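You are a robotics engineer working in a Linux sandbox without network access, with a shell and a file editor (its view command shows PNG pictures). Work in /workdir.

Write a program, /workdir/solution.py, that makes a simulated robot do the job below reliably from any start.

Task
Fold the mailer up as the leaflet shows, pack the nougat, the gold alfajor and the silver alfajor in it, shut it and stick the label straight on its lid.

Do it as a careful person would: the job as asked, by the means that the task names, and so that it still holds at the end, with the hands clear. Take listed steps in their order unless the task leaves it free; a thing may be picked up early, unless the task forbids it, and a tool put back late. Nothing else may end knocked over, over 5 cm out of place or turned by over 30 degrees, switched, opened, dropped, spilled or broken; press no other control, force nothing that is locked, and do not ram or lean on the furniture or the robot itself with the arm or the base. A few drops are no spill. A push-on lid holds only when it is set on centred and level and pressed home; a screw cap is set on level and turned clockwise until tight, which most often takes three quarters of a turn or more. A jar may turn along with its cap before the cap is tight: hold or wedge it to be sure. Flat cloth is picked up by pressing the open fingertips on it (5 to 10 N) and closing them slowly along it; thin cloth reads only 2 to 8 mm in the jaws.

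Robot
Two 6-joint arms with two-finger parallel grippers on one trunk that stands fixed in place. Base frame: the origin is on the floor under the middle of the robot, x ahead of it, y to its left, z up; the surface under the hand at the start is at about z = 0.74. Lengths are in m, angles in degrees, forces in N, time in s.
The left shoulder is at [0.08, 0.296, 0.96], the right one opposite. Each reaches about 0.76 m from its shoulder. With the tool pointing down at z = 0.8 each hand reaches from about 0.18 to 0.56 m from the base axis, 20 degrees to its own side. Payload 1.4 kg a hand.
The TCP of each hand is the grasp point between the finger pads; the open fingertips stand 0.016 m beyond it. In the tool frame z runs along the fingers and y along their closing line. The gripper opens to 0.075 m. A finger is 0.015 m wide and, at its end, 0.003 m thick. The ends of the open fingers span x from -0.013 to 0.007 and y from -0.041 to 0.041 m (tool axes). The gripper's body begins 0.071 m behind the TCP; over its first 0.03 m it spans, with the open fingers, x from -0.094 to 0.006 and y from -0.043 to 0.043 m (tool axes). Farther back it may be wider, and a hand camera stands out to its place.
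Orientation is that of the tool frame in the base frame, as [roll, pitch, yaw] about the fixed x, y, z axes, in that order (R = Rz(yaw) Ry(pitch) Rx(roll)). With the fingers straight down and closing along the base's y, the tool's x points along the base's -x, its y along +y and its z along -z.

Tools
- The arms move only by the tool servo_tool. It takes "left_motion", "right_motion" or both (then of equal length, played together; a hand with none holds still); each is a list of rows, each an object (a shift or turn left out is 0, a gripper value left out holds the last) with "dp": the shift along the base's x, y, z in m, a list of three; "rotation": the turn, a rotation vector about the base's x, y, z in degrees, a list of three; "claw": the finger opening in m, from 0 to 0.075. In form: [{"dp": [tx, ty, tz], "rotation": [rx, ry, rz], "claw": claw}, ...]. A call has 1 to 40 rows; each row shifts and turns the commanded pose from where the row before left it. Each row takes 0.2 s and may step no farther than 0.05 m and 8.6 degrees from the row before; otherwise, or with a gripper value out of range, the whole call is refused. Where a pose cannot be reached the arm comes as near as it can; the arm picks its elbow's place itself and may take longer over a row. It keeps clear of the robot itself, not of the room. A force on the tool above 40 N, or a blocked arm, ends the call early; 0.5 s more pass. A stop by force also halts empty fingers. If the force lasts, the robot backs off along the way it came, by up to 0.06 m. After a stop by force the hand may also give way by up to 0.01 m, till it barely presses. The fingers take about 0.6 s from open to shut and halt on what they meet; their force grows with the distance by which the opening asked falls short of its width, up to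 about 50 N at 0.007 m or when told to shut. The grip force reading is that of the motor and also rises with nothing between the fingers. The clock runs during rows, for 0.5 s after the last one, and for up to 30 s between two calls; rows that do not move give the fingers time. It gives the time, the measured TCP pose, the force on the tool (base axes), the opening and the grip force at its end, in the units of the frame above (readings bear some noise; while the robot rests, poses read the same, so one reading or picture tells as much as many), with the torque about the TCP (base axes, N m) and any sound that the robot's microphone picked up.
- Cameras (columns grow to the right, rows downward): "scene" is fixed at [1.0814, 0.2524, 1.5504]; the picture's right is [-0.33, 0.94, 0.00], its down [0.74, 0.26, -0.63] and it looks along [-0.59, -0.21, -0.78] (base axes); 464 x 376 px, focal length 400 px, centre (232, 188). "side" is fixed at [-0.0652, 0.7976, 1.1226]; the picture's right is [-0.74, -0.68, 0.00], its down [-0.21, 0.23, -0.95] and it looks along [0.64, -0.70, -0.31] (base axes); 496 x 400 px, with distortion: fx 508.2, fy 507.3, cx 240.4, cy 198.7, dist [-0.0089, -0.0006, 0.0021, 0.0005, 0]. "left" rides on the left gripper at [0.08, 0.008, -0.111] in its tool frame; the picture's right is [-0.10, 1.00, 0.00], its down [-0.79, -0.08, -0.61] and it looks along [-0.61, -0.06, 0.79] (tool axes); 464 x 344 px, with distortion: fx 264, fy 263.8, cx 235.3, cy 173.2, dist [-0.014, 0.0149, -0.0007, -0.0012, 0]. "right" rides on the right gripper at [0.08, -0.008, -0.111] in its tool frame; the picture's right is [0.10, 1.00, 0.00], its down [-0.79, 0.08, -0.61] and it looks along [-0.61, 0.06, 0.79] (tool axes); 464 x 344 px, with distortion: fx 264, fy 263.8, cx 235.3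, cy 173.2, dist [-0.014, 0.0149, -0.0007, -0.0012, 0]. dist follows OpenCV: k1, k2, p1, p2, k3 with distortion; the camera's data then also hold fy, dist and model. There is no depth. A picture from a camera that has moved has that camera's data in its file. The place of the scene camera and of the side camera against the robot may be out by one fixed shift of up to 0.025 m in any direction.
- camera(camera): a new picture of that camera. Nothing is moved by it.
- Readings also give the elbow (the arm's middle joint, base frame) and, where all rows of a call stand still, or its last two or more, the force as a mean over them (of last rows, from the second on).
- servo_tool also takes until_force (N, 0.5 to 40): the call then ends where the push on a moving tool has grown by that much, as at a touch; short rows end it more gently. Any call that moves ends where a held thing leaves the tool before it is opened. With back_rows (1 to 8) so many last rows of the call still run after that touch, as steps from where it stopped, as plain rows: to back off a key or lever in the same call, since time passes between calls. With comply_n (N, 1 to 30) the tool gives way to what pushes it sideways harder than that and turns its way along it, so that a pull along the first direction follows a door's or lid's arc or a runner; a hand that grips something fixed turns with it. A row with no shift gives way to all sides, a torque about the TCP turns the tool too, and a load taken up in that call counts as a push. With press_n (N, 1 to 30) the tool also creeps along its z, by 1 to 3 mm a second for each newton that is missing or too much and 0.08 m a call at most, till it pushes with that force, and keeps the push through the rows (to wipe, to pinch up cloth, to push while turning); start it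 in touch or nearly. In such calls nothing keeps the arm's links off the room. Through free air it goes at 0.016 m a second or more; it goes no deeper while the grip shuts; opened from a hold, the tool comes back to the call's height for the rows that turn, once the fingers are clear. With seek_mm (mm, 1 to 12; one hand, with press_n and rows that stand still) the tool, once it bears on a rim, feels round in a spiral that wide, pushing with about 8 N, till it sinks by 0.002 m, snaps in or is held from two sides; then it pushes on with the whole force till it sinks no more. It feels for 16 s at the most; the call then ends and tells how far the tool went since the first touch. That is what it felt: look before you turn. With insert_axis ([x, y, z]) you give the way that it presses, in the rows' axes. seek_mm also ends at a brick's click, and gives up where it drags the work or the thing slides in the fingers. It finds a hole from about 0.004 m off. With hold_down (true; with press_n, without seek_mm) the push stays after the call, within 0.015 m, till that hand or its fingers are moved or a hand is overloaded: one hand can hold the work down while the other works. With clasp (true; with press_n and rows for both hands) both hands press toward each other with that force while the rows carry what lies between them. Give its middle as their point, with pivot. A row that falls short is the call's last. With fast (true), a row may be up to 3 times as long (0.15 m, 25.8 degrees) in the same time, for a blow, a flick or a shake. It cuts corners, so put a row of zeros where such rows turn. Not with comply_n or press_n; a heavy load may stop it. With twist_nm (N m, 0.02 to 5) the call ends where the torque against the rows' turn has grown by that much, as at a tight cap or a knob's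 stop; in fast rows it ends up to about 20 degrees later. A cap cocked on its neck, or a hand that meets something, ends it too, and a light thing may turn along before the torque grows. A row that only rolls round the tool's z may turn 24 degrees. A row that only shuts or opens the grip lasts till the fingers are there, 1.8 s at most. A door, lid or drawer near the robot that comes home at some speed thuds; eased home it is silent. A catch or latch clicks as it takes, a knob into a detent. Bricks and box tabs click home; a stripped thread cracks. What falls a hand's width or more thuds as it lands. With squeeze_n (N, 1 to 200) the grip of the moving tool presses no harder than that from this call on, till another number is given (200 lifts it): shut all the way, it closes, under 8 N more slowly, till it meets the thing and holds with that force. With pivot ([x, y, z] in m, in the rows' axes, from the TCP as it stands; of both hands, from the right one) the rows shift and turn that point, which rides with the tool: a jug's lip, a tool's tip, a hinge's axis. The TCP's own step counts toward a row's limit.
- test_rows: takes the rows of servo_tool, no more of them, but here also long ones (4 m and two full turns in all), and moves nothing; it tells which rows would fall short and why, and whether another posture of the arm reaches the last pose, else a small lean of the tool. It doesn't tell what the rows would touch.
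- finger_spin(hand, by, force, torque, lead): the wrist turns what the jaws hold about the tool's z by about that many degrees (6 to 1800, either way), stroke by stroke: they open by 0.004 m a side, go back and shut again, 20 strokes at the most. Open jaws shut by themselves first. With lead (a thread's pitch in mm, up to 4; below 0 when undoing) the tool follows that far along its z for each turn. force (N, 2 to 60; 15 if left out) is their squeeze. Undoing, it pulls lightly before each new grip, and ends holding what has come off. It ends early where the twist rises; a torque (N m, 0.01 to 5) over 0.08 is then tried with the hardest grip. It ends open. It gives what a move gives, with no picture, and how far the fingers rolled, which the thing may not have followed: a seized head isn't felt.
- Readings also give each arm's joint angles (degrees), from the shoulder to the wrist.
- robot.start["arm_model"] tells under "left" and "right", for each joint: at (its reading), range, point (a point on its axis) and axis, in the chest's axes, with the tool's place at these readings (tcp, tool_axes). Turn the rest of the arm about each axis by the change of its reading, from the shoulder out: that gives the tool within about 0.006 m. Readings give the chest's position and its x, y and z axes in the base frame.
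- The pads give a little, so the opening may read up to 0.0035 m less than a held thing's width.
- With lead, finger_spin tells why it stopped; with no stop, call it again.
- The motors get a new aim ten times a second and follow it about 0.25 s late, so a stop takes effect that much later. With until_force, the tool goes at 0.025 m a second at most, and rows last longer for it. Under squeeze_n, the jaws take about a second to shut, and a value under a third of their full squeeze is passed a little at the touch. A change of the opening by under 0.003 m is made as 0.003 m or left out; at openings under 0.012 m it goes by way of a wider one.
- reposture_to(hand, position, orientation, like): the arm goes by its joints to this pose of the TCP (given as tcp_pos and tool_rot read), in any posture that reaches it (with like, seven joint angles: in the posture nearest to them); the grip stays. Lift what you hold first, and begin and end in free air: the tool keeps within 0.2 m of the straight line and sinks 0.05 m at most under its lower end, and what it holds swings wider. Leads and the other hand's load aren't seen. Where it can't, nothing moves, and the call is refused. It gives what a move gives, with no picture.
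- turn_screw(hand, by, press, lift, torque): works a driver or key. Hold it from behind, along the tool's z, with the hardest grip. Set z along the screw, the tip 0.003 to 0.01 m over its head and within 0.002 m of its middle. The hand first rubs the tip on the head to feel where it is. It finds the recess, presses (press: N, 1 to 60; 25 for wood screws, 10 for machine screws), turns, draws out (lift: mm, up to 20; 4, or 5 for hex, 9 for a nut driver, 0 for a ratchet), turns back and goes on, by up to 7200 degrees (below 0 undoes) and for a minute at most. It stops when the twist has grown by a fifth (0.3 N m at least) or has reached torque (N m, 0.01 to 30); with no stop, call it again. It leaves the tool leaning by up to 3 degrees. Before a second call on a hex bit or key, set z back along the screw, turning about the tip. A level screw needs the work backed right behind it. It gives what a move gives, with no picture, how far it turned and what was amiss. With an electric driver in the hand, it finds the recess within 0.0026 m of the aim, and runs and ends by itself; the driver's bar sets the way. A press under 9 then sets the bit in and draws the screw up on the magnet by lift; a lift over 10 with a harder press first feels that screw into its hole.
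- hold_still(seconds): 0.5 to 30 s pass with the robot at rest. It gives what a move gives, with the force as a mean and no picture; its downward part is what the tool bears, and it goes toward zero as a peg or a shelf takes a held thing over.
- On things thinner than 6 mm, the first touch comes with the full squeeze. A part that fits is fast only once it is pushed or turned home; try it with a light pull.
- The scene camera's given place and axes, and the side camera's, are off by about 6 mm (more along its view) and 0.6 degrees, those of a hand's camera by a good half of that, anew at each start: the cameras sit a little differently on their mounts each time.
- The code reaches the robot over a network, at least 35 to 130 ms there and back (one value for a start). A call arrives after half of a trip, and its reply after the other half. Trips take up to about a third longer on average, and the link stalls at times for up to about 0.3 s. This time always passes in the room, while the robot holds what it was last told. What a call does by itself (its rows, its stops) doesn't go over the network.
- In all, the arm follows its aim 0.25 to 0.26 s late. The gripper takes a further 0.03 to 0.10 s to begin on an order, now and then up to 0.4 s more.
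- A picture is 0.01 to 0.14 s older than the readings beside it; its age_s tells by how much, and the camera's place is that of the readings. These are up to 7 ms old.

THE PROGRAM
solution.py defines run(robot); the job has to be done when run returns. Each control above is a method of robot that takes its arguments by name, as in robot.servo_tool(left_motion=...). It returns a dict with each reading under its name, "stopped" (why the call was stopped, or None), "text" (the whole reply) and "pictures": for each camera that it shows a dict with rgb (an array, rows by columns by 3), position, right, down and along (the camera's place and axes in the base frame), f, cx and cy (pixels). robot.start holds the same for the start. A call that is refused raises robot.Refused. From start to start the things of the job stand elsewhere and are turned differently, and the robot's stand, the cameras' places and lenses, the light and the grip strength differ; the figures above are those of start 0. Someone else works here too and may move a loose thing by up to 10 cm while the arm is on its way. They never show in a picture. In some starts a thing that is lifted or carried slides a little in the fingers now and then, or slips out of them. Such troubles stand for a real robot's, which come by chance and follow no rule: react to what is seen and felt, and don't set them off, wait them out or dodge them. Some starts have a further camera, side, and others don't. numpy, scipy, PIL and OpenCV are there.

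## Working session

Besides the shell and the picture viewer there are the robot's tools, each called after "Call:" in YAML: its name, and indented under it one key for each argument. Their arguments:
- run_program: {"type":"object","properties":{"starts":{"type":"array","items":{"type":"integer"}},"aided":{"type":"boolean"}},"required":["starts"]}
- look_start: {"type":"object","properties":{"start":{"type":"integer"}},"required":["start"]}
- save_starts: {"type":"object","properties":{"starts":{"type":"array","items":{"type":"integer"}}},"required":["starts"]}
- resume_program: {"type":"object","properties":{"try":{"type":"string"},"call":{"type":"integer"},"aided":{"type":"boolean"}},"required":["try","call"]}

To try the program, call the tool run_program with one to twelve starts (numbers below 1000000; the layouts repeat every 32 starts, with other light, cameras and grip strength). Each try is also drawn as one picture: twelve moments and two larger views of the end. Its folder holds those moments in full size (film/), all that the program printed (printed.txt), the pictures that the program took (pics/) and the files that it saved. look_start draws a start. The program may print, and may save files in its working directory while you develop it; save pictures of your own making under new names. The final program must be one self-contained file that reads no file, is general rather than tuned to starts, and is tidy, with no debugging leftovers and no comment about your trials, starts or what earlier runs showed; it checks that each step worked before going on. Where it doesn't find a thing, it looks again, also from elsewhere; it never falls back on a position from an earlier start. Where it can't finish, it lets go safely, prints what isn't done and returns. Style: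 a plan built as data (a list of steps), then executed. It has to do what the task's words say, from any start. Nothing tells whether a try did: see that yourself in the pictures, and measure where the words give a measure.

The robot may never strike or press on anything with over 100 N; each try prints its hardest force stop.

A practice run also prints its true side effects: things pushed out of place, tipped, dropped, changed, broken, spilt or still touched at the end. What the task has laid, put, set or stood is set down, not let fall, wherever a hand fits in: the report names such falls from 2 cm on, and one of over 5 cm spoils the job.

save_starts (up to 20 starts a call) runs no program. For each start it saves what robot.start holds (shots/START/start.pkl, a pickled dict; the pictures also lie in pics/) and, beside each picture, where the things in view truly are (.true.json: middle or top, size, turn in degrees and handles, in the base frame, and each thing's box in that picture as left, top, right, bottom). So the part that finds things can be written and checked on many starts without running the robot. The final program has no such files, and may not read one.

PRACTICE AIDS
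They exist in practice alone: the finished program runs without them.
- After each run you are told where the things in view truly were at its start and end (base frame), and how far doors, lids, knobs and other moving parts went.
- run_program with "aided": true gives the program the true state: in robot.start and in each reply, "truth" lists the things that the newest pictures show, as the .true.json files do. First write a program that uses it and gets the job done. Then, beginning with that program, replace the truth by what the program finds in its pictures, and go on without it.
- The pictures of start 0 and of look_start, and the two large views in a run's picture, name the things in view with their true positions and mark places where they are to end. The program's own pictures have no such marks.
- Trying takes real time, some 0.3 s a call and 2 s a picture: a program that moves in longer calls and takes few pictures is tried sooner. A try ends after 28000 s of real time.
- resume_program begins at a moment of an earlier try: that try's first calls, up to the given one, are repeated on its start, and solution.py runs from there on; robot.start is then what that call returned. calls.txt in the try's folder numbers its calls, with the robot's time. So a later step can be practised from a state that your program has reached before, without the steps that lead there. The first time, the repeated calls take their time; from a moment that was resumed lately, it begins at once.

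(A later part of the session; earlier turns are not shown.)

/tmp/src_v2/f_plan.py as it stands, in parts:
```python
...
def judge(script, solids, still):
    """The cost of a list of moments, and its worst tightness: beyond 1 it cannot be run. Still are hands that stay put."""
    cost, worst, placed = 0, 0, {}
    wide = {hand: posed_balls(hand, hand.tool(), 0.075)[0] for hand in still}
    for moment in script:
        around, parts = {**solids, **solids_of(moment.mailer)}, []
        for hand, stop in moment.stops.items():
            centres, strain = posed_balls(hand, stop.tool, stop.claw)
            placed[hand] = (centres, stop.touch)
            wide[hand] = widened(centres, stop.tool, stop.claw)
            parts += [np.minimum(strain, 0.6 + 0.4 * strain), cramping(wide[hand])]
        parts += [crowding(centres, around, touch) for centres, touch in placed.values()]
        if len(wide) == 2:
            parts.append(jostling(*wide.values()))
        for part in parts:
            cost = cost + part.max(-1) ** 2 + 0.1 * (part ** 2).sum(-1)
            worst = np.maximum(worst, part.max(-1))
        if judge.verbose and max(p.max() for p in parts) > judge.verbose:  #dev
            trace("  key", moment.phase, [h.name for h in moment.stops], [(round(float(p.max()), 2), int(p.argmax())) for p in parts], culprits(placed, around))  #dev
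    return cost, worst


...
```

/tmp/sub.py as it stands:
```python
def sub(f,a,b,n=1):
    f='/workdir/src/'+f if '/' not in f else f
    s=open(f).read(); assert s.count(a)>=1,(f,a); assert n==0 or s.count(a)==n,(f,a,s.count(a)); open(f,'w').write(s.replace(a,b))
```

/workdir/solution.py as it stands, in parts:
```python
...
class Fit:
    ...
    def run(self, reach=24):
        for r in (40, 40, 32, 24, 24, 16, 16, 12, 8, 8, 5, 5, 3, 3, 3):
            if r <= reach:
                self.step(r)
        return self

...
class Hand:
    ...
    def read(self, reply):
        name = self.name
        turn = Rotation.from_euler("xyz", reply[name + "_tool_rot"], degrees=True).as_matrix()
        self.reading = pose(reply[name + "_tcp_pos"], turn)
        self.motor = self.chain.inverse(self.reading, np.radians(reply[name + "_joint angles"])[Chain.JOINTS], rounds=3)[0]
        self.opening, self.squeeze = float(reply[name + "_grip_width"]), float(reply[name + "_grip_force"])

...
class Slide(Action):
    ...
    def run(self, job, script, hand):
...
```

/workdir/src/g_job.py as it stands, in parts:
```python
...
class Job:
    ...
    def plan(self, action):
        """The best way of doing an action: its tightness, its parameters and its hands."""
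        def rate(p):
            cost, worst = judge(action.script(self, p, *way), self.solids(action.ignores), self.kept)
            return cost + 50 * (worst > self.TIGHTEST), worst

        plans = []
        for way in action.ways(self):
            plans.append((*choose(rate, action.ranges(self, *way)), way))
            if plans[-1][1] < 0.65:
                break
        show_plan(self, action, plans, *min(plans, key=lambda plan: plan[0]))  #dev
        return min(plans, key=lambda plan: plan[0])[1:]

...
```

```bash
cd /workdir; python3 - <<'E'
exec(open('/tmp/sub.py').read())
sub('g_job.py','return cost + 50 * (worst > self.TIGHTEST), worst','return cost + np.interp(worst, (1.2, self.TIGHTEST), (0, 30)), worst')
sub('f_plan.py','its worst tightness: beyond 1 it cannot be run.','its worst tightness, which is 1 where no room is left.')
sub('g_job.py','''        """The best way of doing an action: its tightness, its parameters and its hands."""''','''        """The best way of doing an action: its tightness, its parameters and its hands. One moment that is too tight outweighs several snug ones."""''')
E
python3 /tmp/fake2.py 2>&1 | grep -A6 "^front" | head -8; ./final.sh; diff solution.py /tmp/final_v2.py; cp solution.py /tmp/final_v3.py; rm -rf /tmp/src_v3; cp -r src /tmp/src_v3
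```

```text
front 1.2 left (-1, 32) {'u': np.float64(-0.09924719736382556), 'v': np.float64(-0.05145069943927176), 'aim': np.float64(-23.60487409493511)}
  key start ['left'] [(0.58, 5), (0.0, 0), (0.0, 0)] []
  key fold ['left'] [(1.2, 3), (0.0, 0), (0.88, 57)] ['l:left back ear']
5.485149858798259 1.0114433562590455 {'u': np.float64(-0.105), 'v': np.float64(-0.011835231569239827), 'aim': np.float64(62.417561544811036)}
  key around ['right'] [(0.0, 0), (0.0, 0), (0.62, 56)] ['r:trunk']
  key fold ['right'] [(0.0, 0), (0.0, 0), (0.64, 55)] ['r:trunk']
  key fold ['right'] [(0.37, 2), (0.0, 0), (1.01, 55)] ['r:trunk']
undefined set()
unused []
unread attrs []
2938 lines False
1311c1311
<     """The cost of a list of moments, and its worst tightness, which is 1 where no room is left. Still are hands that stay put."""
---
>     """The cost of a list of moments, and its worst tightness: beyond 1 it cannot be run. Still are hands that stay put."""
1410c1410
<     SURE, TIGHTEST = 0.33, 1.4
---
>     SURE = 0.33
1415c1415
<         self.things, self.packed, self.kept, self.rounds, self.mishaps = {}, {}, [], [], 0
---
>         self.things, self.packed, self.kept, self.rounds = {}, {}, [], []
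1552,1556c1552
<         """The best way of doing an action: its tightness, its parameters and its hands. One moment that is too tight outweighs several snug ones."""
<         def rate(p):
<             cost, worst = judge(action.script(self, p, *way), self.solids(action.ignores), self.kept)
<             return cost + np.interp(worst, (1.2, self.TIGHTEST), (0, 30)), worst
< 
---
>         """The best way of doing an action: its tightness, its parameters and its hands."""
1559c1555
<             plans.append((*choose(rate, action.ranges(self, *way)), way))
---
>             plans.append((*choose(lambda p: judge(action.script(self, p, *way), self.solids(action.ignores), self.kept), action.ranges(self, *way)), way))
1568c1564
<             if worst > self.TIGHTEST:
---
>             if worst > 1.4:
1570c1566
<             if worst > self.TIGHTEST:
---
>             if worst > 1.4:
1737,1738c1733
<     """Drags the blank under the open fingertips to where both hands can fold it. The fingertips slip, so it follows only in part.
<     After repeated mishaps only the best place will do."""
---
>     """Drags the blank under the open fingertips to where both hands can fold it. The fingertips slip, so it follows only in part."""
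1754,1755c1749
<         slack = self.slack if job.mishaps < 2 else 0.3
<         return costs[0] < costs.min() + slack + 0.1 * self.strokes ** 2 or job.mailer["back"] > 15
---
>         return costs[0] < costs.min() + self.slack + 0.1 * self.strokes ** 2 or job.mailer["back"] > 15
2888c2882
< def carry_out(job, steps, mishaps=0):
---
> def carry_out(job, steps, tries=4):
2890d2883
<     job.mishaps = mishaps
2895c2888
<         if mishaps == 3:
---
>         if tries == 1:
2898c2891
<         carry_out(job, steps, mishaps + 1)
---
>         carry_out(job, steps, tries - 1)
```

Call:
run_program:
  starts: [1068,1100,1056,1057,1058,1060,1061,1063,1064,1065,1066,1044]

```text
start 1068: the program ran to its end; ended at 1429 s after 757 calls; force stops 0; side effects: none; picture: runs/088_start1068/film.png
truly, at the start (base frame, m): mailer middle [0.449, 0.216, 0.741], turned -83.0 degrees; nougat middle [0.664, 0.409, 0.748], turned -147.0 degrees; mailer inside top [0.453, 0.217, 0.743], turned -83.0 degrees; gold alfajor middle [0.392, -0.115, 0.749], turned 49.0 degrees; silver alfajor middle [0.335, -0.265, 0.749], turned -153.0 degrees; label middle [0.475, -0.126, 0.815], turned -78.0 degrees; mailer front wall middle [0.36, 0.205, 0.741], turned to -0.0 degrees (shut 90.0, open 0.0); mailer left front ear middle [0.348, 0.308, 0.741], turned to -0.0 degrees (shut 90.0, open 0.0); label feeder middle [0.515, -0.118, 0.777], turned -78.0 degrees; mailer right front ear middle [0.374, 0.102, 0.741], turned to -0.0 degrees (shut 90.0, open 0.0); mailer left outer wall middle [0.434, 0.335, 0.741], turned to -0.0 degrees (shut 90.0, open 0.0); mailer right inner wall middle [0.475, 0.019, 0.741], turned to 0.0 degrees (shut 90.0, open 0.0); mailer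 left wall top middle [0.429, 0.375, 0.741], turned to 0.0 degrees (shut 90.0, open 0.0); mailer right outer wall middle [0.465, 0.097, 0.741], turned to -0.0 degrees (shut 90.0, open 0.0); mailer right wall top middle [0.47, 0.058, 0.741], turned to 0.0 degrees (shut 90.0, open 0.0); mailer back wall middle [0.539, 0.228, 0.741], turned to -0.0 degrees (shut 90.0, open 0.0)
truly, at the end (base frame, m): mailer middle [0.385, 0.044, 0.741], turned -103.0 degrees; nougat middle [0.371, 0.005, 0.751], turned 162.0 degrees; mailer inside top [0.389, 0.043, 0.743], turned -103.0 degrees; gold alfajor middle [0.386, 0.064, 0.752], turned 38.0 degrees; silver alfajor middle [0.382, 0.066, 0.77], turned -118.0 degrees; label middle [0.39, 0.028, 0.815], turned -101.0 degrees; steel spout middle [0.291, -0.575, 0.764], turned -90.0 degrees; soda charger middle [0.4, -0.555, 0.78], turned -90.0 degrees; mailer left wall top middle [0.403, 0.122, 0.815], turned to 90.0 degrees (shut 90.0, open 0.0); mailer left front ear middle [0.373, 0.129, 0.777], turned to 89.5 degrees (shut 90.0, open 0.0); mailer left outer wall middle [0.404, 0.126, 0.778], turned to 89.6 degrees (shut 90.0, open 0.0); mailer left lid wing middle [0.404, 0.114, 0.785], turned to 89.2 degrees (shut 90.0, open 0.0); mailer left inner wall middle [0.402, 0.119, 0.779], turned to 89.4 degrees (shut 90.0, open 0.0); white filler sleeve middle [0.4, -0.61, 0.779], turned -90.0 degrees; mailer left back ear middle [0.432, 0.116, 0.776], turned to 89.5 degrees (shut 90.0, open 0.0); red trigger middle [0.325, -0.645, 0.769], turned -90.0 degrees
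truly, parts that move: mailer front wall turns from 90 (shut) to 0 (open) degrees: -0 at the start, -0 to 137.1 on the way, 89.3 at the end; mailer left front ear turns from 90 (shut) to 0 (open) degrees: -0 at the start, -3.1 to 140.5 on the way, 89.5 at the end; mailer right front ear turns from 90 (shut) to 0 (open) degrees: -0 at the start, -3.1 to 141.3 on the way, 89.5 at the end; mailer left outer wall turns from 90 (shut) to 0 (open) degrees: -0 at the start, -0 to 89.9 on the way, 89.6 at the end; mailer right inner wall turns from 90 (shut) to 0 (open) degrees: 0 at the start, 0 to 122 on the way, 93 at the end; mailer left wall top turns from 90 (shut) to 0 (open) degrees: 0 at the start, 0 to 98.7 on the way, 90 at the end; mailer right outer wall turns from 90 (shut) to 0 (open) degrees: -0 at the start, -2.4 to 90.4 on the way, 89.6 at the end; mailer right wall top turns from 90 (shut) to 0 (open) degrees: 0 at the start, -0.6 to 90.3 on the way, 86.8 at the end

start 1100: the program ran to its end; ended at 1307 s after 747 calls; force stops 1, the hardest at 40 N; side effects: none; picture: runs/088_start1100/film.png
truly, at the start (base frame, m): mailer middle [0.449, 0.216, 0.741], turned -83.0 degrees; nougat middle [0.664, 0.409, 0.748], turned -147.0 degrees; mailer inside top [0.453, 0.217, 0.743], turned -83.0 degrees; gold alfajor middle [0.392, -0.115, 0.749], turned 49.0 degrees; silver alfajor middle [0.335, -0.265, 0.749], turned -153.0 degrees; label middle [0.475, -0.126, 0.815], turned -78.0 degrees; mailer front wall middle [0.36, 0.205, 0.741], turned to -0.0 degrees (shut 90.0, open 0.0); mailer left front ear middle [0.348, 0.308, 0.741], turned to -0.0 degrees (shut 90.0, open 0.0); mailer left outer wall middle [0.434,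 0.335, 0.741], turned to -0.0 degrees (shut 90.0, open 0.0); mailer right front ear middle [0.374, 0.102, 0.741], turned to -0.0 degrees (shut 90.0, open 0.0); label feeder middle [0.515, -0.118, 0.777], turned -78.0 degrees; mailer left wall top middle [0.429, 0.375, 0.741], turned to 0.0 degrees (shut 90.0, open 0.0); mailer right inner wall middle [0.475, 0.019, 0.741], turned to 0.0 degrees (shut 90.0, open 0.0); mailer left inner wall middle [0.424, 0.414, 0.741], turned to 0.0 degrees (shut 90.0, open 0.0); mailer right outer wall middle [0.465, 0.097, 0.741], turned to -0.0 degrees (shut 90.0, open 0.0); mailer right wall top middle [0.47, 0.058, 0.741], turned to 0.0 degrees (shut 90.0, open 0.0)
truly, at the end (base frame, m): mailer middle [0.43, 0.034, 0.741], turned -98.0 degrees; nougat middle [0.424, -0.006, 0.751], turned 165.0 degrees; mailer inside top [0.434, 0.034, 0.743], turned -98.0 degrees; gold alfajor middle [0.435, 0.053, 0.752], turned 39.0 degrees; silver alfajor middle [0.437, 0.053, 0.77], turned 113.0 degrees; label middle [0.588, -0.367, 0.766], turned 113.0 degrees; steel spout middle [0.291, -0.575, 0.764], turned -90.0 degrees; soda charger middle [0.4, -0.555, 0.78], turned -90.0 degrees; mailer left wall top middle [0.441, 0.114, 0.814], turned to 91.1 degrees (shut 90.0, open 0.0); mailer left front ear middle [0.411, 0.118, 0.777], turned to 89.5 degrees (shut 90.0, open 0.0); white filler sleeve middle [0.4, -0.61, 0.779], turned -90.0 degrees; mailer left outer wall middle [0.442, 0.117, 0.778], turned to 89.6 degrees (shut 90.0, open 0.0); dip tube middle [0.4, -0.665, 0.839], turned -90.0 degrees; red trigger middle [0.325, -0.645, 0.769], turned -90.0 degrees; mailer left lid wing middle [0.442, 0.106, 0.785], turned to 89.2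 degrees (shut 90.0, open 0.0); mailer left inner wall middle [0.441, 0.11, 0.778], turned to 88.4 degrees (shut 90.0, open 0.0)
truly, parts that move: mailer front wall turns from 90 (shut) to 0 (open) degrees: -0 at the start, -0 to 137.8 on the way, 89.3 at the end; mailer left front ear turns from 90 (shut) to 0 (open) degrees: -0 at the start, -3.9 to 140.8 on the way, 89.5 at the end; mailer left outer wall turns from 90 (shut) to 0 (open) degrees: -0 at the start, -0.1 to 90.3 on the way, 89.6 at the end; mailer right front ear turns from 90 (shut) to 0 (open) degrees: -0 at the start, -3.9 to 140.8 on the way, 89.5 at the end; mailer left wall top turns from 90 (shut) to 0 (open) degrees: 0 at the start, 0 to 98.9 on the way, 91.1 at the end; mailer right inner wall turns from 90 (shut) to 0 (open) degrees: 0 at the start, 0 to 122.3 on the way, 89 at the end; mailer left inner wall turns from 90 (shut) to 0 (open) degrees: 0 at the start, 0 to 107.4 on the way, 88.4 at the end; mailer right outer wall turns from 90 (shut) to 0 (open) degrees: -0 at the start, -1.2 to 90.4 on the way, 89.6 at the end
Stopped, as the label is not to be seen. Not done: lay the label on the lid; press the label on.

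start 1056: the program ran to its end; ended at 1225 s after 669 calls; force stops 0; side effects: none; picture: runs/088_start1056/film.png
truly, at the start (base frame, m): mailer middle [0.406, 0.216, 0.741], turned -84.0 degrees; nougat middle [0.714, 0.411, 0.748], turned 0.0 degrees; mailer inside top [0.41, 0.217, 0.743], turned -84.0 degrees; gold alfajor middle [0.444, -0.077, 0.749], turned -172.0 degrees; silver alfajor middle [0.501, -0.228, 0.749], turned -175.0 degrees; label middle [0.529, -0.093, 0.815], turned -94.0 degrees; mailer front wall middle [0.316, 0.207, 0.741], turned to -0.0 degrees (shut 90.0, open 0.0); mailer right front ear middle [0.327, 0.104, 0.741], turned to -0.0 degrees (shut 90.0, open 0.0); mailer left front ear middle [0.307, 0.311, 0.741], turned to -0.0 degrees (shut 90.0, open 0.0); steel spout middle [0.341, -0.575, 0.764], turned -90.0 degrees; mailer right outer wall middle [0.418, 0.097, 0.741], turned to -0.0 degrees (shut 90.0, open 0.0); mailer left outer wall middle [0.394, 0.336, 0.741], turned to -0.0 degrees (shut 90.0, open 0.0); mailer right wall top middle [0.422, 0.057, 0.741], turned to 0.0 degrees (shut 90.0, open 0.0); soda charger middle [0.45, -0.555, 0.78], turned -90.0 degrees; mailer back wall middle [0.496, 0.225, 0.741], turned to -0.0 degrees (shut 90.0, open 0.0); mailer right back ear middle [0.505, 0.122, 0.741], turned to 0.0 degrees (shut 90.0, open 0.0)
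truly, at the end (base frame, m): mailer middle [0.402, 0.017, 0.741], turned -92.0 degrees; nougat middle [0.402, -0.024, 0.751], turned -7.0 degrees; mailer inside top [0.406, 0.017, 0.743], turned -92.0 degrees; gold alfajor middle [0.406, 0.038, 0.752], turned 168.0 degrees; silver alfajor middle [0.406, 0.037, 0.77], turned 144.0 degrees; label middle [0.402, 0.0, 0.814], turned -92.0 degrees; steel spout middle [0.341, -0.575, 0.764], turned -90.0 degrees; soda charger middle [0.45, -0.555, 0.78], turned -90.0 degrees; mailer left wall top middle [0.406, 0.097, 0.815], turned to 89.5 degrees (shut 90.0, open 0.0); mailer left front ear middle [0.376, 0.098, 0.777], turned to 89.5 degrees (shut 90.0, open 0.0); mailer right wall top middle [0.399, -0.063, 0.815], turned to 86.2 degrees (shut 90.0, open 0.0); mailer left outer wall middle [0.406, 0.1, 0.778], turned to 89.6 degrees (shut 90.0, open 0.0); mailer left inner wall middle [0.406, 0.093, 0.779], turned to 89.9 degrees (shut 90.0, open 0.0); mailer left lid wing middle [0.408, 0.089, 0.785], turned to 89.2 degrees (shut 90.0, open 0.0); red trigger middle [0.375, -0.645, 0.769], turned -90.0 degrees; mailer right front ear middle [0.369, -0.062, 0.777], turned to 89.5 degrees (shut 90.0, open 0.0)
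truly, parts that move: mailer front wall turns from 90 (shut) to 0 (open) degrees: -0 at the start, -0 to 136.1 on the way, 89.3 at the end; mailer right front ear turns from 90 (shut) to 0 (open) degrees: -0 at the start, -1.9 to 141 on the way, 89.5 at the end; mailer left front ear turns from 90 (shut) to 0 (open) degrees: -0 at the start, -1.9 to 140.5 on the way, 89.5 at the end; mailer right outer wall turns from 90 (shut) to 0 (open) degrees: -0 at the start, -1.7 to 90.4 on the way, 89.6 at the end; mailer left outer wall turns from 90 (shut) to 0 (open) degrees: -0 at the start, -0 to 90.3 on the way, 89.6 at the end; mailer right wall top turns from 90 (shut) to 0 (open) degrees: 0 at the start, -0.3 to 91 on the way, 86.2 at the end; mailer back wall turns from 90 (shut) to 0 (open) degrees: -0 at the start, -0.5 to 91.1 on the way, 91 at the end; mailer right back ear turns from 90 (shut) to 0 (open) degrees: 0 at the start, 0 to 141.3 on the way, 89.5 at the end

start 1057: the program ran to its end; ended at 1302 s after 734 calls; force stops 0; side effects: none; picture: runs/088_start1057/film.png
truly, at the start (base frame, m): mailer middle [0.401, 0.024, 0.741], turned -76.0 degrees; nougat middle [0.609, 0.31, 0.748], turned -94.0 degrees; mailer inside top [0.405, 0.025, 0.743], turned -76.0 degrees; gold alfajor middle [0.584, -0.112, 0.749], turned 159.0 degrees; silver alfajor middle [0.4, -0.254, 0.749], turned -115.0 degrees; label middle [0.516, -0.279, 0.815], turned -92.0 degrees; mailer left front ear middle [0.29, 0.103, 0.741], turned to -0.0 degrees (shut 90.0, open 0.0); mailer right front ear middle [0.34, -0.098, 0.741], turned to -0.0 degrees (shut 90.0, open 0.0); mailer left outer wall middle [0.372, 0.14, 0.741], turned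 to -0.0 degrees (shut 90.0, open 0.0); mailer left wall top middle [0.362, 0.179, 0.741], turned to 0.0 degrees (shut 90.0, open 0.0); mailer left inner wall middle [0.353, 0.217, 0.741], turned to 0.0 degrees (shut 90.0, open 0.0); mailer front wall middle [0.314, 0.002, 0.741], turned to -0.0 degrees (shut 90.0, open 0.0); mailer right outer wall middle [0.431, -0.092, 0.741], turned to -0.0 degrees (shut 90.0, open 0.0); mailer right wall top middle [0.44, -0.131, 0.741], turned to 0.0 degrees (shut 90.0, open 0.0); mailer right inner wall middle [0.45, -0.169, 0.741], turned to 0.0 degrees (shut 90.0, open 0.0); mailer left back ear middle [0.462, 0.147, 0.741], turned to 0.0 degrees (shut 90.0, open 0.0)
truly, at the end (base frame, m): mailer middle [0.421, 0.011, 0.741], turned -92.0 degrees; nougat middle [0.42, -0.03, 0.751], turned 175.0 degrees; mailer inside top [0.425, 0.011, 0.743], turned -92.0 degrees; gold alfajor middle [0.42, 0.031, 0.752], turned 131.0 degrees; silver alfajor middle [0.428, 0.03, 0.77], turned -176.0 degrees; label middle [0.421, -0.009, 0.814], turned -95.0 degrees; mailer left wall top middle [0.424, 0.091, 0.815], turned to 81.8 degrees (shut 90.0, open 0.0); mailer left front ear middle [0.394, 0.092, 0.777], turned to 89.5 degrees (shut 90.0, open 0.0); label feeder middle [0.557, -0.281, 0.777], turned -92.0 degrees; mailer left outer wall middle [0.424, 0.094, 0.778], turned to 89.7 degrees (shut 90.0, open 0.0); mailer right wall top middle [0.417, -0.069, 0.815], turned to 89.6 degrees (shut 90.0, open 0.0); mailer left inner wall middle [0.424, 0.087, 0.78], turned to 97.5 degrees (shut 90.0, open 0.0); mailer left lid wing middle [0.426, 0.083, 0.785], turned to 89.2 degrees (shut 90.0, open 0.0); mailer right front ear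 middle [0.387, -0.068, 0.777], turned to 89.5 degrees (shut 90.0, open 0.0); mailer left back ear middle [0.453, 0.09, 0.776], turned to 89.5 degrees (shut 90.0, open 0.0); mailer right outer wall middle [0.417, -0.072, 0.778], turned to 89.6 degrees (shut 90.0, open 0.0)
truly, parts that move: mailer left front ear turns from 90 (shut) to 0 (open) degrees: -0 at the start, -6 to 139.6 on the way, 89.5 at the end; mailer right front ear turns from 90 (shut) to 0 (open) degrees: -0 at the start, -6 to 140.7 on the way, 89.5 at the end; mailer left outer wall turns from 90 (shut) to 0 (open) degrees: -0 at the start, -0.1 to 89.8 on the way, 89.7 at the end; mailer left wall top turns from 90 (shut) to 0 (open) degrees: 0 at the start, 0 to 98.1 on the way, 81.8 at the end; mailer left inner wall turns from 90 (shut) to 0 (open) degrees: 0 at the start, 0 to 105.2 on the way, 97.5 at the end; mailer front wall turns from 90 (shut) to 0 (open) degrees: -0 at the start, -0 to 139.1 on the way, 89.3 at the end; mailer right outer wall turns from 90 (shut) to 0 (open) degrees: -0 at the start, -1.5 to 90.3 on the way, 89.6 at the end; mailer right wall top turns from 90 (shut) to 0 (open) degrees: 0 at the start, -0.3 to 94.1 on the way, 89.6 at the end

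start 1058: the program ran to its end; ended at 1395 s after 746 calls; force stops 0; side effects: none; picture: runs/088_start1058/film.png
truly, at the start (base frame, m): mailer middle [0.444, 0.123, 0.741], turned -97.0 degrees; nougat middle [0.713, 0.381, 0.748], turned 111.0 degrees; mailer inside top [0.448, 0.123, 0.743], turned -97.0 degrees; gold alfajor middle [0.454, -0.314, 0.749], turned -180.0 degrees; silver alfajor middle [0.643, -0.093, 0.749], turned -123.0 degrees; label middle [0.478, -0.16, 0.815], turned -104.0 degrees; mailer left front ear middle [0.368, 0.237, 0.741], turned to -0.0 degrees (shut 90.0, open 0.0); mailer front wall middle [0.355, 0.134, 0.741], turned to -0.0 degrees (shut 90.0, open 0.0); mailer right inner wall middle [0.42, -0.074, 0.741], turned to 0.0 degrees (shut 90.0, open 0.0); mailer left outer wall middle [0.459, 0.242, 0.741], turned to -0.0 degrees (shut 90.0, open 0.0); mailer right wall top middle [0.425, -0.035, 0.741], turned to 0.0 degrees (shut 90.0, open 0.0); mailer left wall top middle [0.464, 0.282, 0.741], turned to 0.0 degrees (shut 90.0, open 0.0); mailer right front ear middle [0.343, 0.031, 0.741], turned to -0.0 degrees (shut 90.0, open 0.0); mailer left inner wall middle [0.469, 0.321, 0.741], turned to 0.0 degrees (shut 90.0, open 0.0); mailer right outer wall middle [0.429, 0.004, 0.741], turned to -0.0 degrees (shut 90.0, open 0.0); label feeder middle [0.517, -0.17, 0.777], turned -104.0 degrees
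truly, at the end (base frame, m): mailer middle [0.423, 0.017, 0.741], turned -96.0 degrees; nougat middle [0.423, -0.021, 0.751], turned 168.0 degrees; mailer inside top [0.427, 0.016, 0.743], turned -96.0 degrees; gold alfajor middle [0.429, 0.037, 0.752], turned 143.0 degrees; silver alfajor middle [0.424, 0.037, 0.77], turned -135.0 degrees; label middle [0.429, -0.002, 0.814], turned -98.0 degrees; mailer left wall top middle [0.432, 0.096, 0.815], turned to 89.8 degrees (shut 90.0, open 0.0); mailer left front ear middle [0.402, 0.1, 0.777], turned to 89.5 degrees (shut 90.0, open 0.0); mailer right wall top middle [0.414, -0.063, 0.815], turned to 86.8 degrees (shut 90.0, open 0.0); steel spout middle [0.391, -0.625, 0.764], turned -90.0 degrees; mailer left outer wall middle [0.432, 0.1, 0.778], turned to 89.6 degrees (shut 90.0, open 0.0); label feeder middle [0.517, -0.17, 0.777], turned -104.0 degrees; mailer left inner wall middle [0.431, 0.093, 0.779], turned to 89.6 degrees (shut 90.0, open 0.0); mailer left lid wing middle [0.433, 0.088, 0.785], turned to 89.2 degrees (shut 90.0, open 0.0); mailer right front ear middle [0.384, -0.06, 0.777], turned to 89.5 degrees (shut 90.0, open 0.0); mailer right outer wall middle [0.413, -0.066, 0.778], turned to 89.6 degrees (shut 90.0, open 0.0)
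truly, parts that move: mailer left front ear turns from 90 (shut) to 0 (open) degrees: -0 at the start, -3.2 to 140.5 on the way, 89.5 at the end; mailer front wall turns from 90 (shut) to 0 (open) degrees: -0 at the start, -0.3 to 137.2 on the way, 89.3 at the end; mailer right inner wall turns from 90 (shut) to 0 (open) degrees: 0 at the start, 0 to 119 on the way, 92.6 at the end; mailer left outer wall turns from 90 (shut) to 0 (open) degrees: -0 at the start, -0.1 to 90.3 on the way, 89.6 at the end; mailer right wall top turns from 90 (shut) to 0 (open) degrees: 0 at the start, -0.6 to 90.7 on the way, 86.8 at the end; mailer left wall top turns from 90 (shut) to 0 (open) degrees: 0 at the start, -0.1 to 98.8 on the way, 89.8 at the end; mailer right front ear turns from 90 (shut) to 0 (open) degrees: -0 at the start, -3.2 to 141.8 on the way, 89.5 at the end; mailer left inner wall turns from 90 (shut) to 0 (open) degrees: 0 at the start, 0 to 111 on the way, 89.6 at the end

start 1060: the program ran to its end; ended at 1252 s after 676 calls; force stops 0; side effects: none; picture: runs/088_start1060/film.png
truly, at the start (base frame, m): mailer middle [0.343, 0.185, 0.741], turned -92.0 degrees; nougat middle [0.531, 0.364, 0.748], turned -24.0 degrees; mailer inside top [0.347, 0.184, 0.743], turned -92.0 degrees; gold alfajor middle [0.436, -0.367, 0.749], turned -85.0 degrees; silver alfajor middle [0.393, -0.259, 0.749], turned -39.0 degrees; label middle [0.492, -0.224, 0.815], turned -79.0 degrees; mailer right outer wall middle [0.338, 0.065, 0.741], turned to -0.0 degrees (shut 90.0, open 0.0); mailer right front ear middle [0.25, 0.084, 0.741], turned to -0.0 degrees (shut 90.0, open 0.0); mailer front wall middle [0.253, 0.188, 0.741],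 turned to -0.0 degrees (shut 90.0, open 0.0); mailer right inner wall middle [0.335, -0.014, 0.741], turned to 0.0 degrees (shut 90.0, open 0.0); mailer right wall top middle [0.337, 0.025, 0.741], turned to 0.0 degrees (shut 90.0, open 0.0); mailer right back ear middle [0.428, 0.077, 0.741], turned to 0.0 degrees (shut 90.0, open 0.0); mailer back wall middle [0.434, 0.181, 0.741], turned to -0.0 degrees (shut 90.0, open 0.0); mailer left front ear middle [0.259, 0.292, 0.741], turned to -0.0 degrees (shut 90.0, open 0.0); mailer left outer wall middle [0.348, 0.304, 0.741], turned to -0.0 degrees (shut 90.0, open 0.0); mailer right lid wing middle [0.518, 0.078, 0.741], turned to 0.0 degrees (shut 90.0, open 0.0)
truly, at the end (base frame, m): mailer middle [0.425, -0.008, 0.741], turned -91.0 degrees; nougat middle [0.427, -0.046, 0.751], turned -5.0 degrees; mailer inside top [0.429, -0.008, 0.743], turned -91.0 degrees; gold alfajor middle [0.432, 0.015, 0.752], turned -125.0 degrees; silver alfajor middle [0.431, 0.014, 0.77], turned -52.0 degrees; label middle [0.428, -0.021, 0.814], turned -90.0 degrees; steel spout middle [0.291, -0.625, 0.764], turned -90.0 degrees; soda charger middle [0.4, -0.605, 0.78], turned -90.0 degrees; mailer left wall top middle [0.427, 0.073, 0.815], turned to 89.9 degrees (shut 90.0, open 0.0); mailer right wall top middle [0.423, -0.088, 0.815], turned to 87.9 degrees (shut 90.0, open 0.0); mailer left front ear middle [0.396, 0.073, 0.777], turned to 89.5 degrees (shut 90.0, open 0.0); mailer right front ear middle [0.393, -0.087, 0.777], turned to 89.5 degrees (shut 90.0, open 0.0); mailer left outer wall middle [0.427, 0.076, 0.778], turned to 89.6 degrees (shut 90.0, open 0.0); label feeder middle [0.531, -0.216, 0.777],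 turned -79.0 degrees; mailer left inner wall middle [0.426, 0.069, 0.779], turned to 89.5 degrees (shut 90.0, open 0.0); mailer left lid wing middle [0.428, 0.065, 0.785], turned to 89.2 degrees (shut 90.0, open 0.0)
truly, parts that move: mailer right outer wall turns from 90 (shut) to 0 (open) degrees: -0 at the start, -1.1 to 90.4 on the way, 89.6 at the end; mailer right front ear turns from 90 (shut) to 0 (open) degrees: -0 at the start, -3 to 141.4 on the way, 89.5 at the end; mailer front wall turns from 90 (shut) to 0 (open) degrees: -0 at the start, -0 to 137 on the way, 89.3 at the end; mailer right inner wall turns from 90 (shut) to 0 (open) degrees: 0 at the start, -0.1 to 122.1 on the way, 91.5 at the end; mailer right wall top turns from 90 (shut) to 0 (open) degrees: 0 at the start, -0.3 to 91.6 on the way, 87.9 at the end; mailer right back ear turns from 90 (shut) to 0 (open) degrees: 0 at the start, 0 to 141.8 on the way, 89.5 at the end; mailer back wall turns from 90 (shut) to 0 (open) degrees: -0 at the start, -1 to 91.1 on the way, 91 at the end; mailer left front ear turns from 90 (shut) to 0 (open) degrees: -0 at the start, -3 to 140.1 on the way, 89.5 at the end

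start 1061: the program ran to its end; ended at 1204 s after 659 calls; force stops 0; side effects: none; picture: runs/088_start1061/film.png
truly, at the start (base frame, m): mailer middle [0.375, 0.137, 0.741], turned -84.0 degrees; nougat middle [0.694, 0.323, 0.748], turned 86.0 degrees; mailer inside top [0.379, 0.137, 0.743], turned -84.0 degrees; gold alfajor middle [0.313, -0.131, 0.749], turned 95.0 degrees; silver alfajor middle [0.425, -0.28, 0.749], turned -57.0 degrees; label middle [0.455, -0.136, 0.815], turned -109.0 degrees; steel spout middle [0.291, -0.625, 0.764], turned -90.0 degrees; mailer front wall middle [0.285, 0.128, 0.741], turned to -0.0 degrees (shut 90.0, open 0.0); soda charger middle [0.4, -0.605, 0.78], turned -90.0 degrees; mailer left front ear middle [0.276, 0.232, 0.741], turned to -0.0 degrees (shut 90.0, open 0.0); mailer left outer wall middle [0.364, 0.256, 0.741], turned to -0.0 degrees (shut 90.0, open 0.0); mailer right front ear middle [0.297, 0.025, 0.741], turned to -0.0 degrees (shut 90.0, open 0.0); mailer left wall top middle [0.36, 0.296, 0.741], turned to 0.0 degrees (shut 90.0, open 0.0); white filler sleeve middle [0.4, -0.66, 0.779], turned -90.0 degrees; red trigger middle [0.325, -0.695, 0.769], turned -90.0 degrees; drying block middle [0.355, -0.66, 0.76], turned -90.0 degrees
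truly, at the end (base frame, m): mailer middle [0.435, 0.029, 0.741], turned -90.0 degrees; nougat middle [0.433, -0.01, 0.751], turned 178.0 degrees; mailer inside top [0.439, 0.029, 0.743], turned -90.0 degrees; gold alfajor middle [0.45, 0.049, 0.752], turned -3.0 degrees; silver alfajor middle [0.448, 0.049, 0.77], turned -144.0 degrees; label middle [0.431, 0.011, 0.814], turned -90.0 degrees; label feeder middle [0.493, -0.149, 0.777], turned -109.0 degrees; mailer right wall top middle [0.435, -0.051, 0.815], turned to 86.7 degrees (shut 90.0, open 0.0); mailer right front ear middle [0.405, -0.051, 0.777], turned to 89.5 degrees (shut 90.0, open 0.0); mailer right outer wall middle [0.435, -0.055, 0.778], turned to 89.6 degrees (shut 90.0, open 0.0); mailer left wall top middle [0.436, 0.109, 0.814], turned to 91.5 degrees (shut 90.0, open 0.0); mailer right inner wall middle [0.435, -0.047, 0.779], turned to 92.7 degrees (shut 90.0, open 0.0); mailer left front ear middle [0.405, 0.109, 0.777], turned to 89.5 degrees (shut 90.0, open 0.0); soda charger middle [0.4, -0.605, 0.78], turned -90.0 degrees; mailer right back ear middle [0.464, -0.051, 0.776], turned to 89.5 degrees (shut 90.0, open 0.0); mailer left outer wall middle [0.436, 0.113, 0.778], turned to 89.6 degrees (shut 90.0, open 0.0)
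truly, parts that move: mailer front wall turns from 90 (shut) to 0 (open) degrees: -0 at the start, -0 to 138.4 on the way, 89.3 at the end; mailer left front ear turns from 90 (shut) to 0 (open) degrees: -0 at the start, -4.8 to 140.1 on the way, 89.5 at the end; mailer left outer wall turns from 90 (shut) to 0 (open) degrees: -0 at the start, -0.1 to 90.3 on the way, 89.6 at the end; mailer right front ear turns from 90 (shut) to 0 (open) degrees: -0 at the start, -4.8 to 141 on the way, 89.5 at the end; mailer left wall top turns from 90 (shut) to 0 (open) degrees: 0 at the start, -0.1 to 98.2 on the way, 91.5 at the end; mailer back wall turns from 90 (shut) to 0 (open) degrees: -0 at the start, -1.4 to 91.1 on the way, 91 at the end; mailer right outer wall turns from 90 (shut) to 0 (open) degrees: -0 at the start, -1.6 to 90.4 on the way, 89.6 at the end; mailer left back ear turns from 90 (shut) to 0 (open) degrees: 0 at the start, 0 to 142 on the way, 89.5 at the end
Stopped, as the controller broke the call off; the robot may have moved. Not done: press the label on.
The hands are not parked, as the controller broke the call off; the robot may have moved.

start 1063: the program ran to its end; ended at 1319 s after 720 calls; force stops 1, the hardest at 40 N; side effects: none; picture: runs/088_start1063/film.png
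truly, at the start (base frame, m): mailer middle [0.474, 0.124, 0.741], turned -84.0 degrees; nougat middle [0.685, 0.362, 0.748], turned 165.0 degrees; mailer inside top [0.478, 0.124, 0.743], turned -84.0 degrees; gold alfajor middle [0.366, -0.169, 0.749], turned -73.0 degrees; silver alfajor middle [0.363, -0.276, 0.749], turned 40.0 degrees; label middle [0.508, -0.239, 0.815], turned -76.0 degrees; mailer right inner wall middle [0.494, -0.074, 0.742], turned to 0.0 degrees (shut 90.0, open 0.0); label feeder middle [0.547, -0.229, 0.777], turned -76.0 degrees; mailer right front ear middle [0.396, 0.011, 0.741], turned to -0.0 degrees (shut 90.0, open 0.0); mailer right wall top middle [0.49, -0.035, 0.742], turned to 0.0 degrees (shut 90.0, open 0.0); mailer right outer wall middle [0.486, 0.005, 0.742], turned to 0.0 degrees (shut 90.0, open 0.0); mailer left inner wall middle [0.453, 0.322, 0.742], turned to 0.0 degrees (shut 90.0, open 0.0); mailer front wall middle [0.384, 0.115, 0.741], turned to 0.0 degrees (shut 90.0, open 0.0); mailer right back ear middle [0.573, 0.03, 0.742], turned to 0.0 degrees (shut 90.0, open 0.0); mailer left wall top middle [0.457, 0.283, 0.742], turned to 0.0 degrees (shut 90.0, open 0.0); mailer left front ear middle [0.374, 0.218, 0.741], turned to 0.0 degrees (shut 90.0, open 0.0)
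truly, at the end (base frame, m): mailer middle [0.437, -0.012, 0.741], turned -96.0 degrees; nougat middle [0.436, -0.052, 0.751], turned 171.0 degrees; mailer inside top [0.441, -0.013, 0.743], turned -96.0 degrees; gold alfajor middle [0.443, 0.009, 0.752], turned -129.0 degrees; silver alfajor middle [0.441, 0.009, 0.77], turned 110.0 degrees; label middle [0.435, -0.027, 0.814], turned -97.0 degrees; steel spout middle [0.341, -0.625, 0.764], turned -90.0 degrees; mailer right wall top middle [0.43, -0.092, 0.815], turned to 87.9 degrees (shut 90.0, open 0.0); soda charger middle [0.45, -0.605, 0.78], turned -90.0 degrees; mailer left wall top middle [0.445, 0.068, 0.815], turned to 81.3 degrees (shut 90.0, open 0.0); mailer right front ear middle [0.399, -0.089, 0.777], turned to 89.5 degrees (shut 90.0, open 0.0); mailer left front ear middle [0.415, 0.071, 0.777], turned to 89.5 degrees (shut 90.0, open 0.0); label feeder middle [0.547, -0.229, 0.777], turned -76.0 degrees; mailer right outer wall middle [0.429, -0.095, 0.778], turned to 89.6 degrees (shut 90.0, open 0.0); mailer right inner wall middle [0.43, -0.088, 0.779], turned to 91.5 degrees (shut 90.0, open 0.0); mailer right lid wing middle [0.432, -0.084, 0.785], turned to 89.2 degrees (shut 90.0, open 0.0)
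truly, parts that move: mailer right inner wall turns from 90 (shut) to 0 (open) degrees: 0 at the start, 0 to 121.2 on the way, 91.5 at the end; mailer right front ear turns from 90 (shut) to 0 (open) degrees: -0 at the start, -3.6 to 141.6 on the way, 89.5 at the end; mailer right wall top turns from 90 (shut) to 0 (open) degrees: 0 at the start, -0.7 to 91.1 on the way, 87.9 at the end; mailer right outer wall turns from 90 (shut) to 0 (open) degrees: 0 at the start, -0.8 to 90.4 on the way, 89.6 at the end; mailer left inner wall turns from 90 (shut) to 0 (open) degrees: 0 at the start, 0 to 109.3 on the way, 98.1 at the end; mailer front wall turns from 90 (shut) to 0 (open) degrees: 0 at the start, 0 to 137.5 on the way, 89.3 at the end; mailer right back ear turns from 90 (shut) to 0 (open) degrees: 0 at the start, 0 to 141.4 on the way, 89.5 at the end; mailer left wall top turns from 90 (shut) to 0 (open) degrees: 0 at the start, 0 to 98.3 on the way, 81.3 at the end

start 1064: the program ran to its end; ended at 1374 s after 721 calls; force stops 0; side effects: none; picture: runs/088_start1064/film.png
truly, at the start (base frame, m): mailer middle [0.458, 0.077, 0.741], turned -70.0 degrees; nougat middle [0.787, 0.314, 0.748], turned -1.0 degrees; mailer inside top [0.462, 0.079, 0.743], turned -70.0 degrees; gold alfajor middle [0.354, -0.145, 0.749], turned -60.0 degrees; silver alfajor middle [0.351, -0.232, 0.749], turned 104.0 degrees; label middle [0.519, -0.279, 0.815], turned -121.0 degrees; mailer left front ear middle [0.338, 0.144, 0.741], turned to -0.0 degrees (shut 90.0, open 0.0); mailer left outer wall middle [0.417, 0.19, 0.741], turned to -0.0 degrees (shut 90.0, open 0.0); mailer left wall top middle [0.403, 0.227, 0.741], turned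 to 0.0 degrees (shut 90.0, open 0.0); mailer left inner wall middle [0.389, 0.264, 0.741], turned to 0.0 degrees (shut 90.0, open 0.0); mailer front wall middle [0.373, 0.046, 0.741], turned to -0.0 degrees (shut 90.0, open 0.0); mailer left back ear middle [0.506, 0.206, 0.741], turned to 0.0 degrees (shut 90.0, open 0.0); mailer back wall middle [0.543, 0.109, 0.741], turned to -0.0 degrees (shut 90.0, open 0.0); mailer right front ear middle [0.41, -0.051, 0.741], turned to -0.0 degrees (shut 90.0, open 0.0); mailer left lid wing middle [0.592, 0.232, 0.741], turned to 0.0 degrees (shut 90.0, open 0.0); mailer right outer wall middle [0.499, -0.035, 0.741], turned to -0.0 degrees (shut 90.0, open 0.0)
truly, at the end (base frame, m): mailer middle [0.421, 0.006, 0.741], turned -91.0 degrees; nougat middle [0.421, -0.028, 0.751], turned -6.0 degrees; mailer inside top [0.425, 0.006, 0.743], turned -91.0 degrees; gold alfajor middle [0.425, 0.028, 0.752], turned -136.0 degrees; silver alfajor middle [0.43, 0.028, 0.77], turned 47.0 degrees; label middle [0.421, -0.015, 0.814], turned -94.0 degrees; label feeder middle [0.554, -0.3, 0.777], turned -121.0 degrees; mailer left wall top middle [0.422, 0.087, 0.815], turned to 80.4 degrees (shut 90.0, open 0.0); mailer right wall top middle [0.42, -0.074, 0.815], turned to 88.1 degrees (shut 90.0, open 0.0); mailer left front ear middle [0.392, 0.087, 0.777], turned to 89.5 degrees (shut 90.0, open 0.0); mailer right front ear middle [0.39, -0.073, 0.777], turned to 89.5 degrees (shut 90.0, open 0.0); mailer left outer wall middle [0.422, 0.09, 0.778], turned to 89.7 degrees (shut 90.0, open 0.0); mailer left inner wall middle [0.422, 0.083, 0.78], turned to 99.0 degrees (shut 90.0, open 0.0); mailer left lid wing middle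 [0.424, 0.079, 0.785], turned to 89.2 degrees (shut 90.0, open 0.0); mailer right outer wall middle [0.42, -0.077, 0.778], turned to 89.6 degrees (shut 90.0, open 0.0); mailer right inner wall middle [0.42, -0.07, 0.779], turned to 91.3 degrees (shut 90.0, open 0.0)
truly, parts that move: mailer left front ear turns from 90 (shut) to 0 (open) degrees: -0 at the start, -2.6 to 140.4 on the way, 89.5 at the end; mailer left outer wall turns from 90 (shut) to 0 (open) degrees: -0 at the start, -0.2 to 90.2 on the way, 89.7 at the end; mailer left wall top turns from 90 (shut) to 0 (open) degrees: 0 at the start, -0.1 to 99.4 on the way, 80.4 at the end; mailer left inner wall turns from 90 (shut) to 0 (open) degrees: 0 at the start, -0.1 to 105.8 on the way, 99 at the end; mailer front wall turns from 90 (shut) to 0 (open) degrees: -0 at the start, -0 to 136.7 on the way, 89.3 at the end; mailer left back ear turns from 90 (shut) to 0 (open) degrees: 0 at the start, 0 to 141.4 on the way, 89.5 at the end; mailer back wall turns from 90 (shut) to 0 (open) degrees: -0 at the start, -0.5 to 91 on the way, 91 at the end; mailer right front ear turns from 90 (shut) to 0 (open) degrees: -0 at the start, -2.6 to 141.7 on the way, 89.5 at the end

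start 1065: the program ran to its end; ended at 1338 s after 732 calls; force stops 0; side effects: none; picture: runs/088_start1065/film.png
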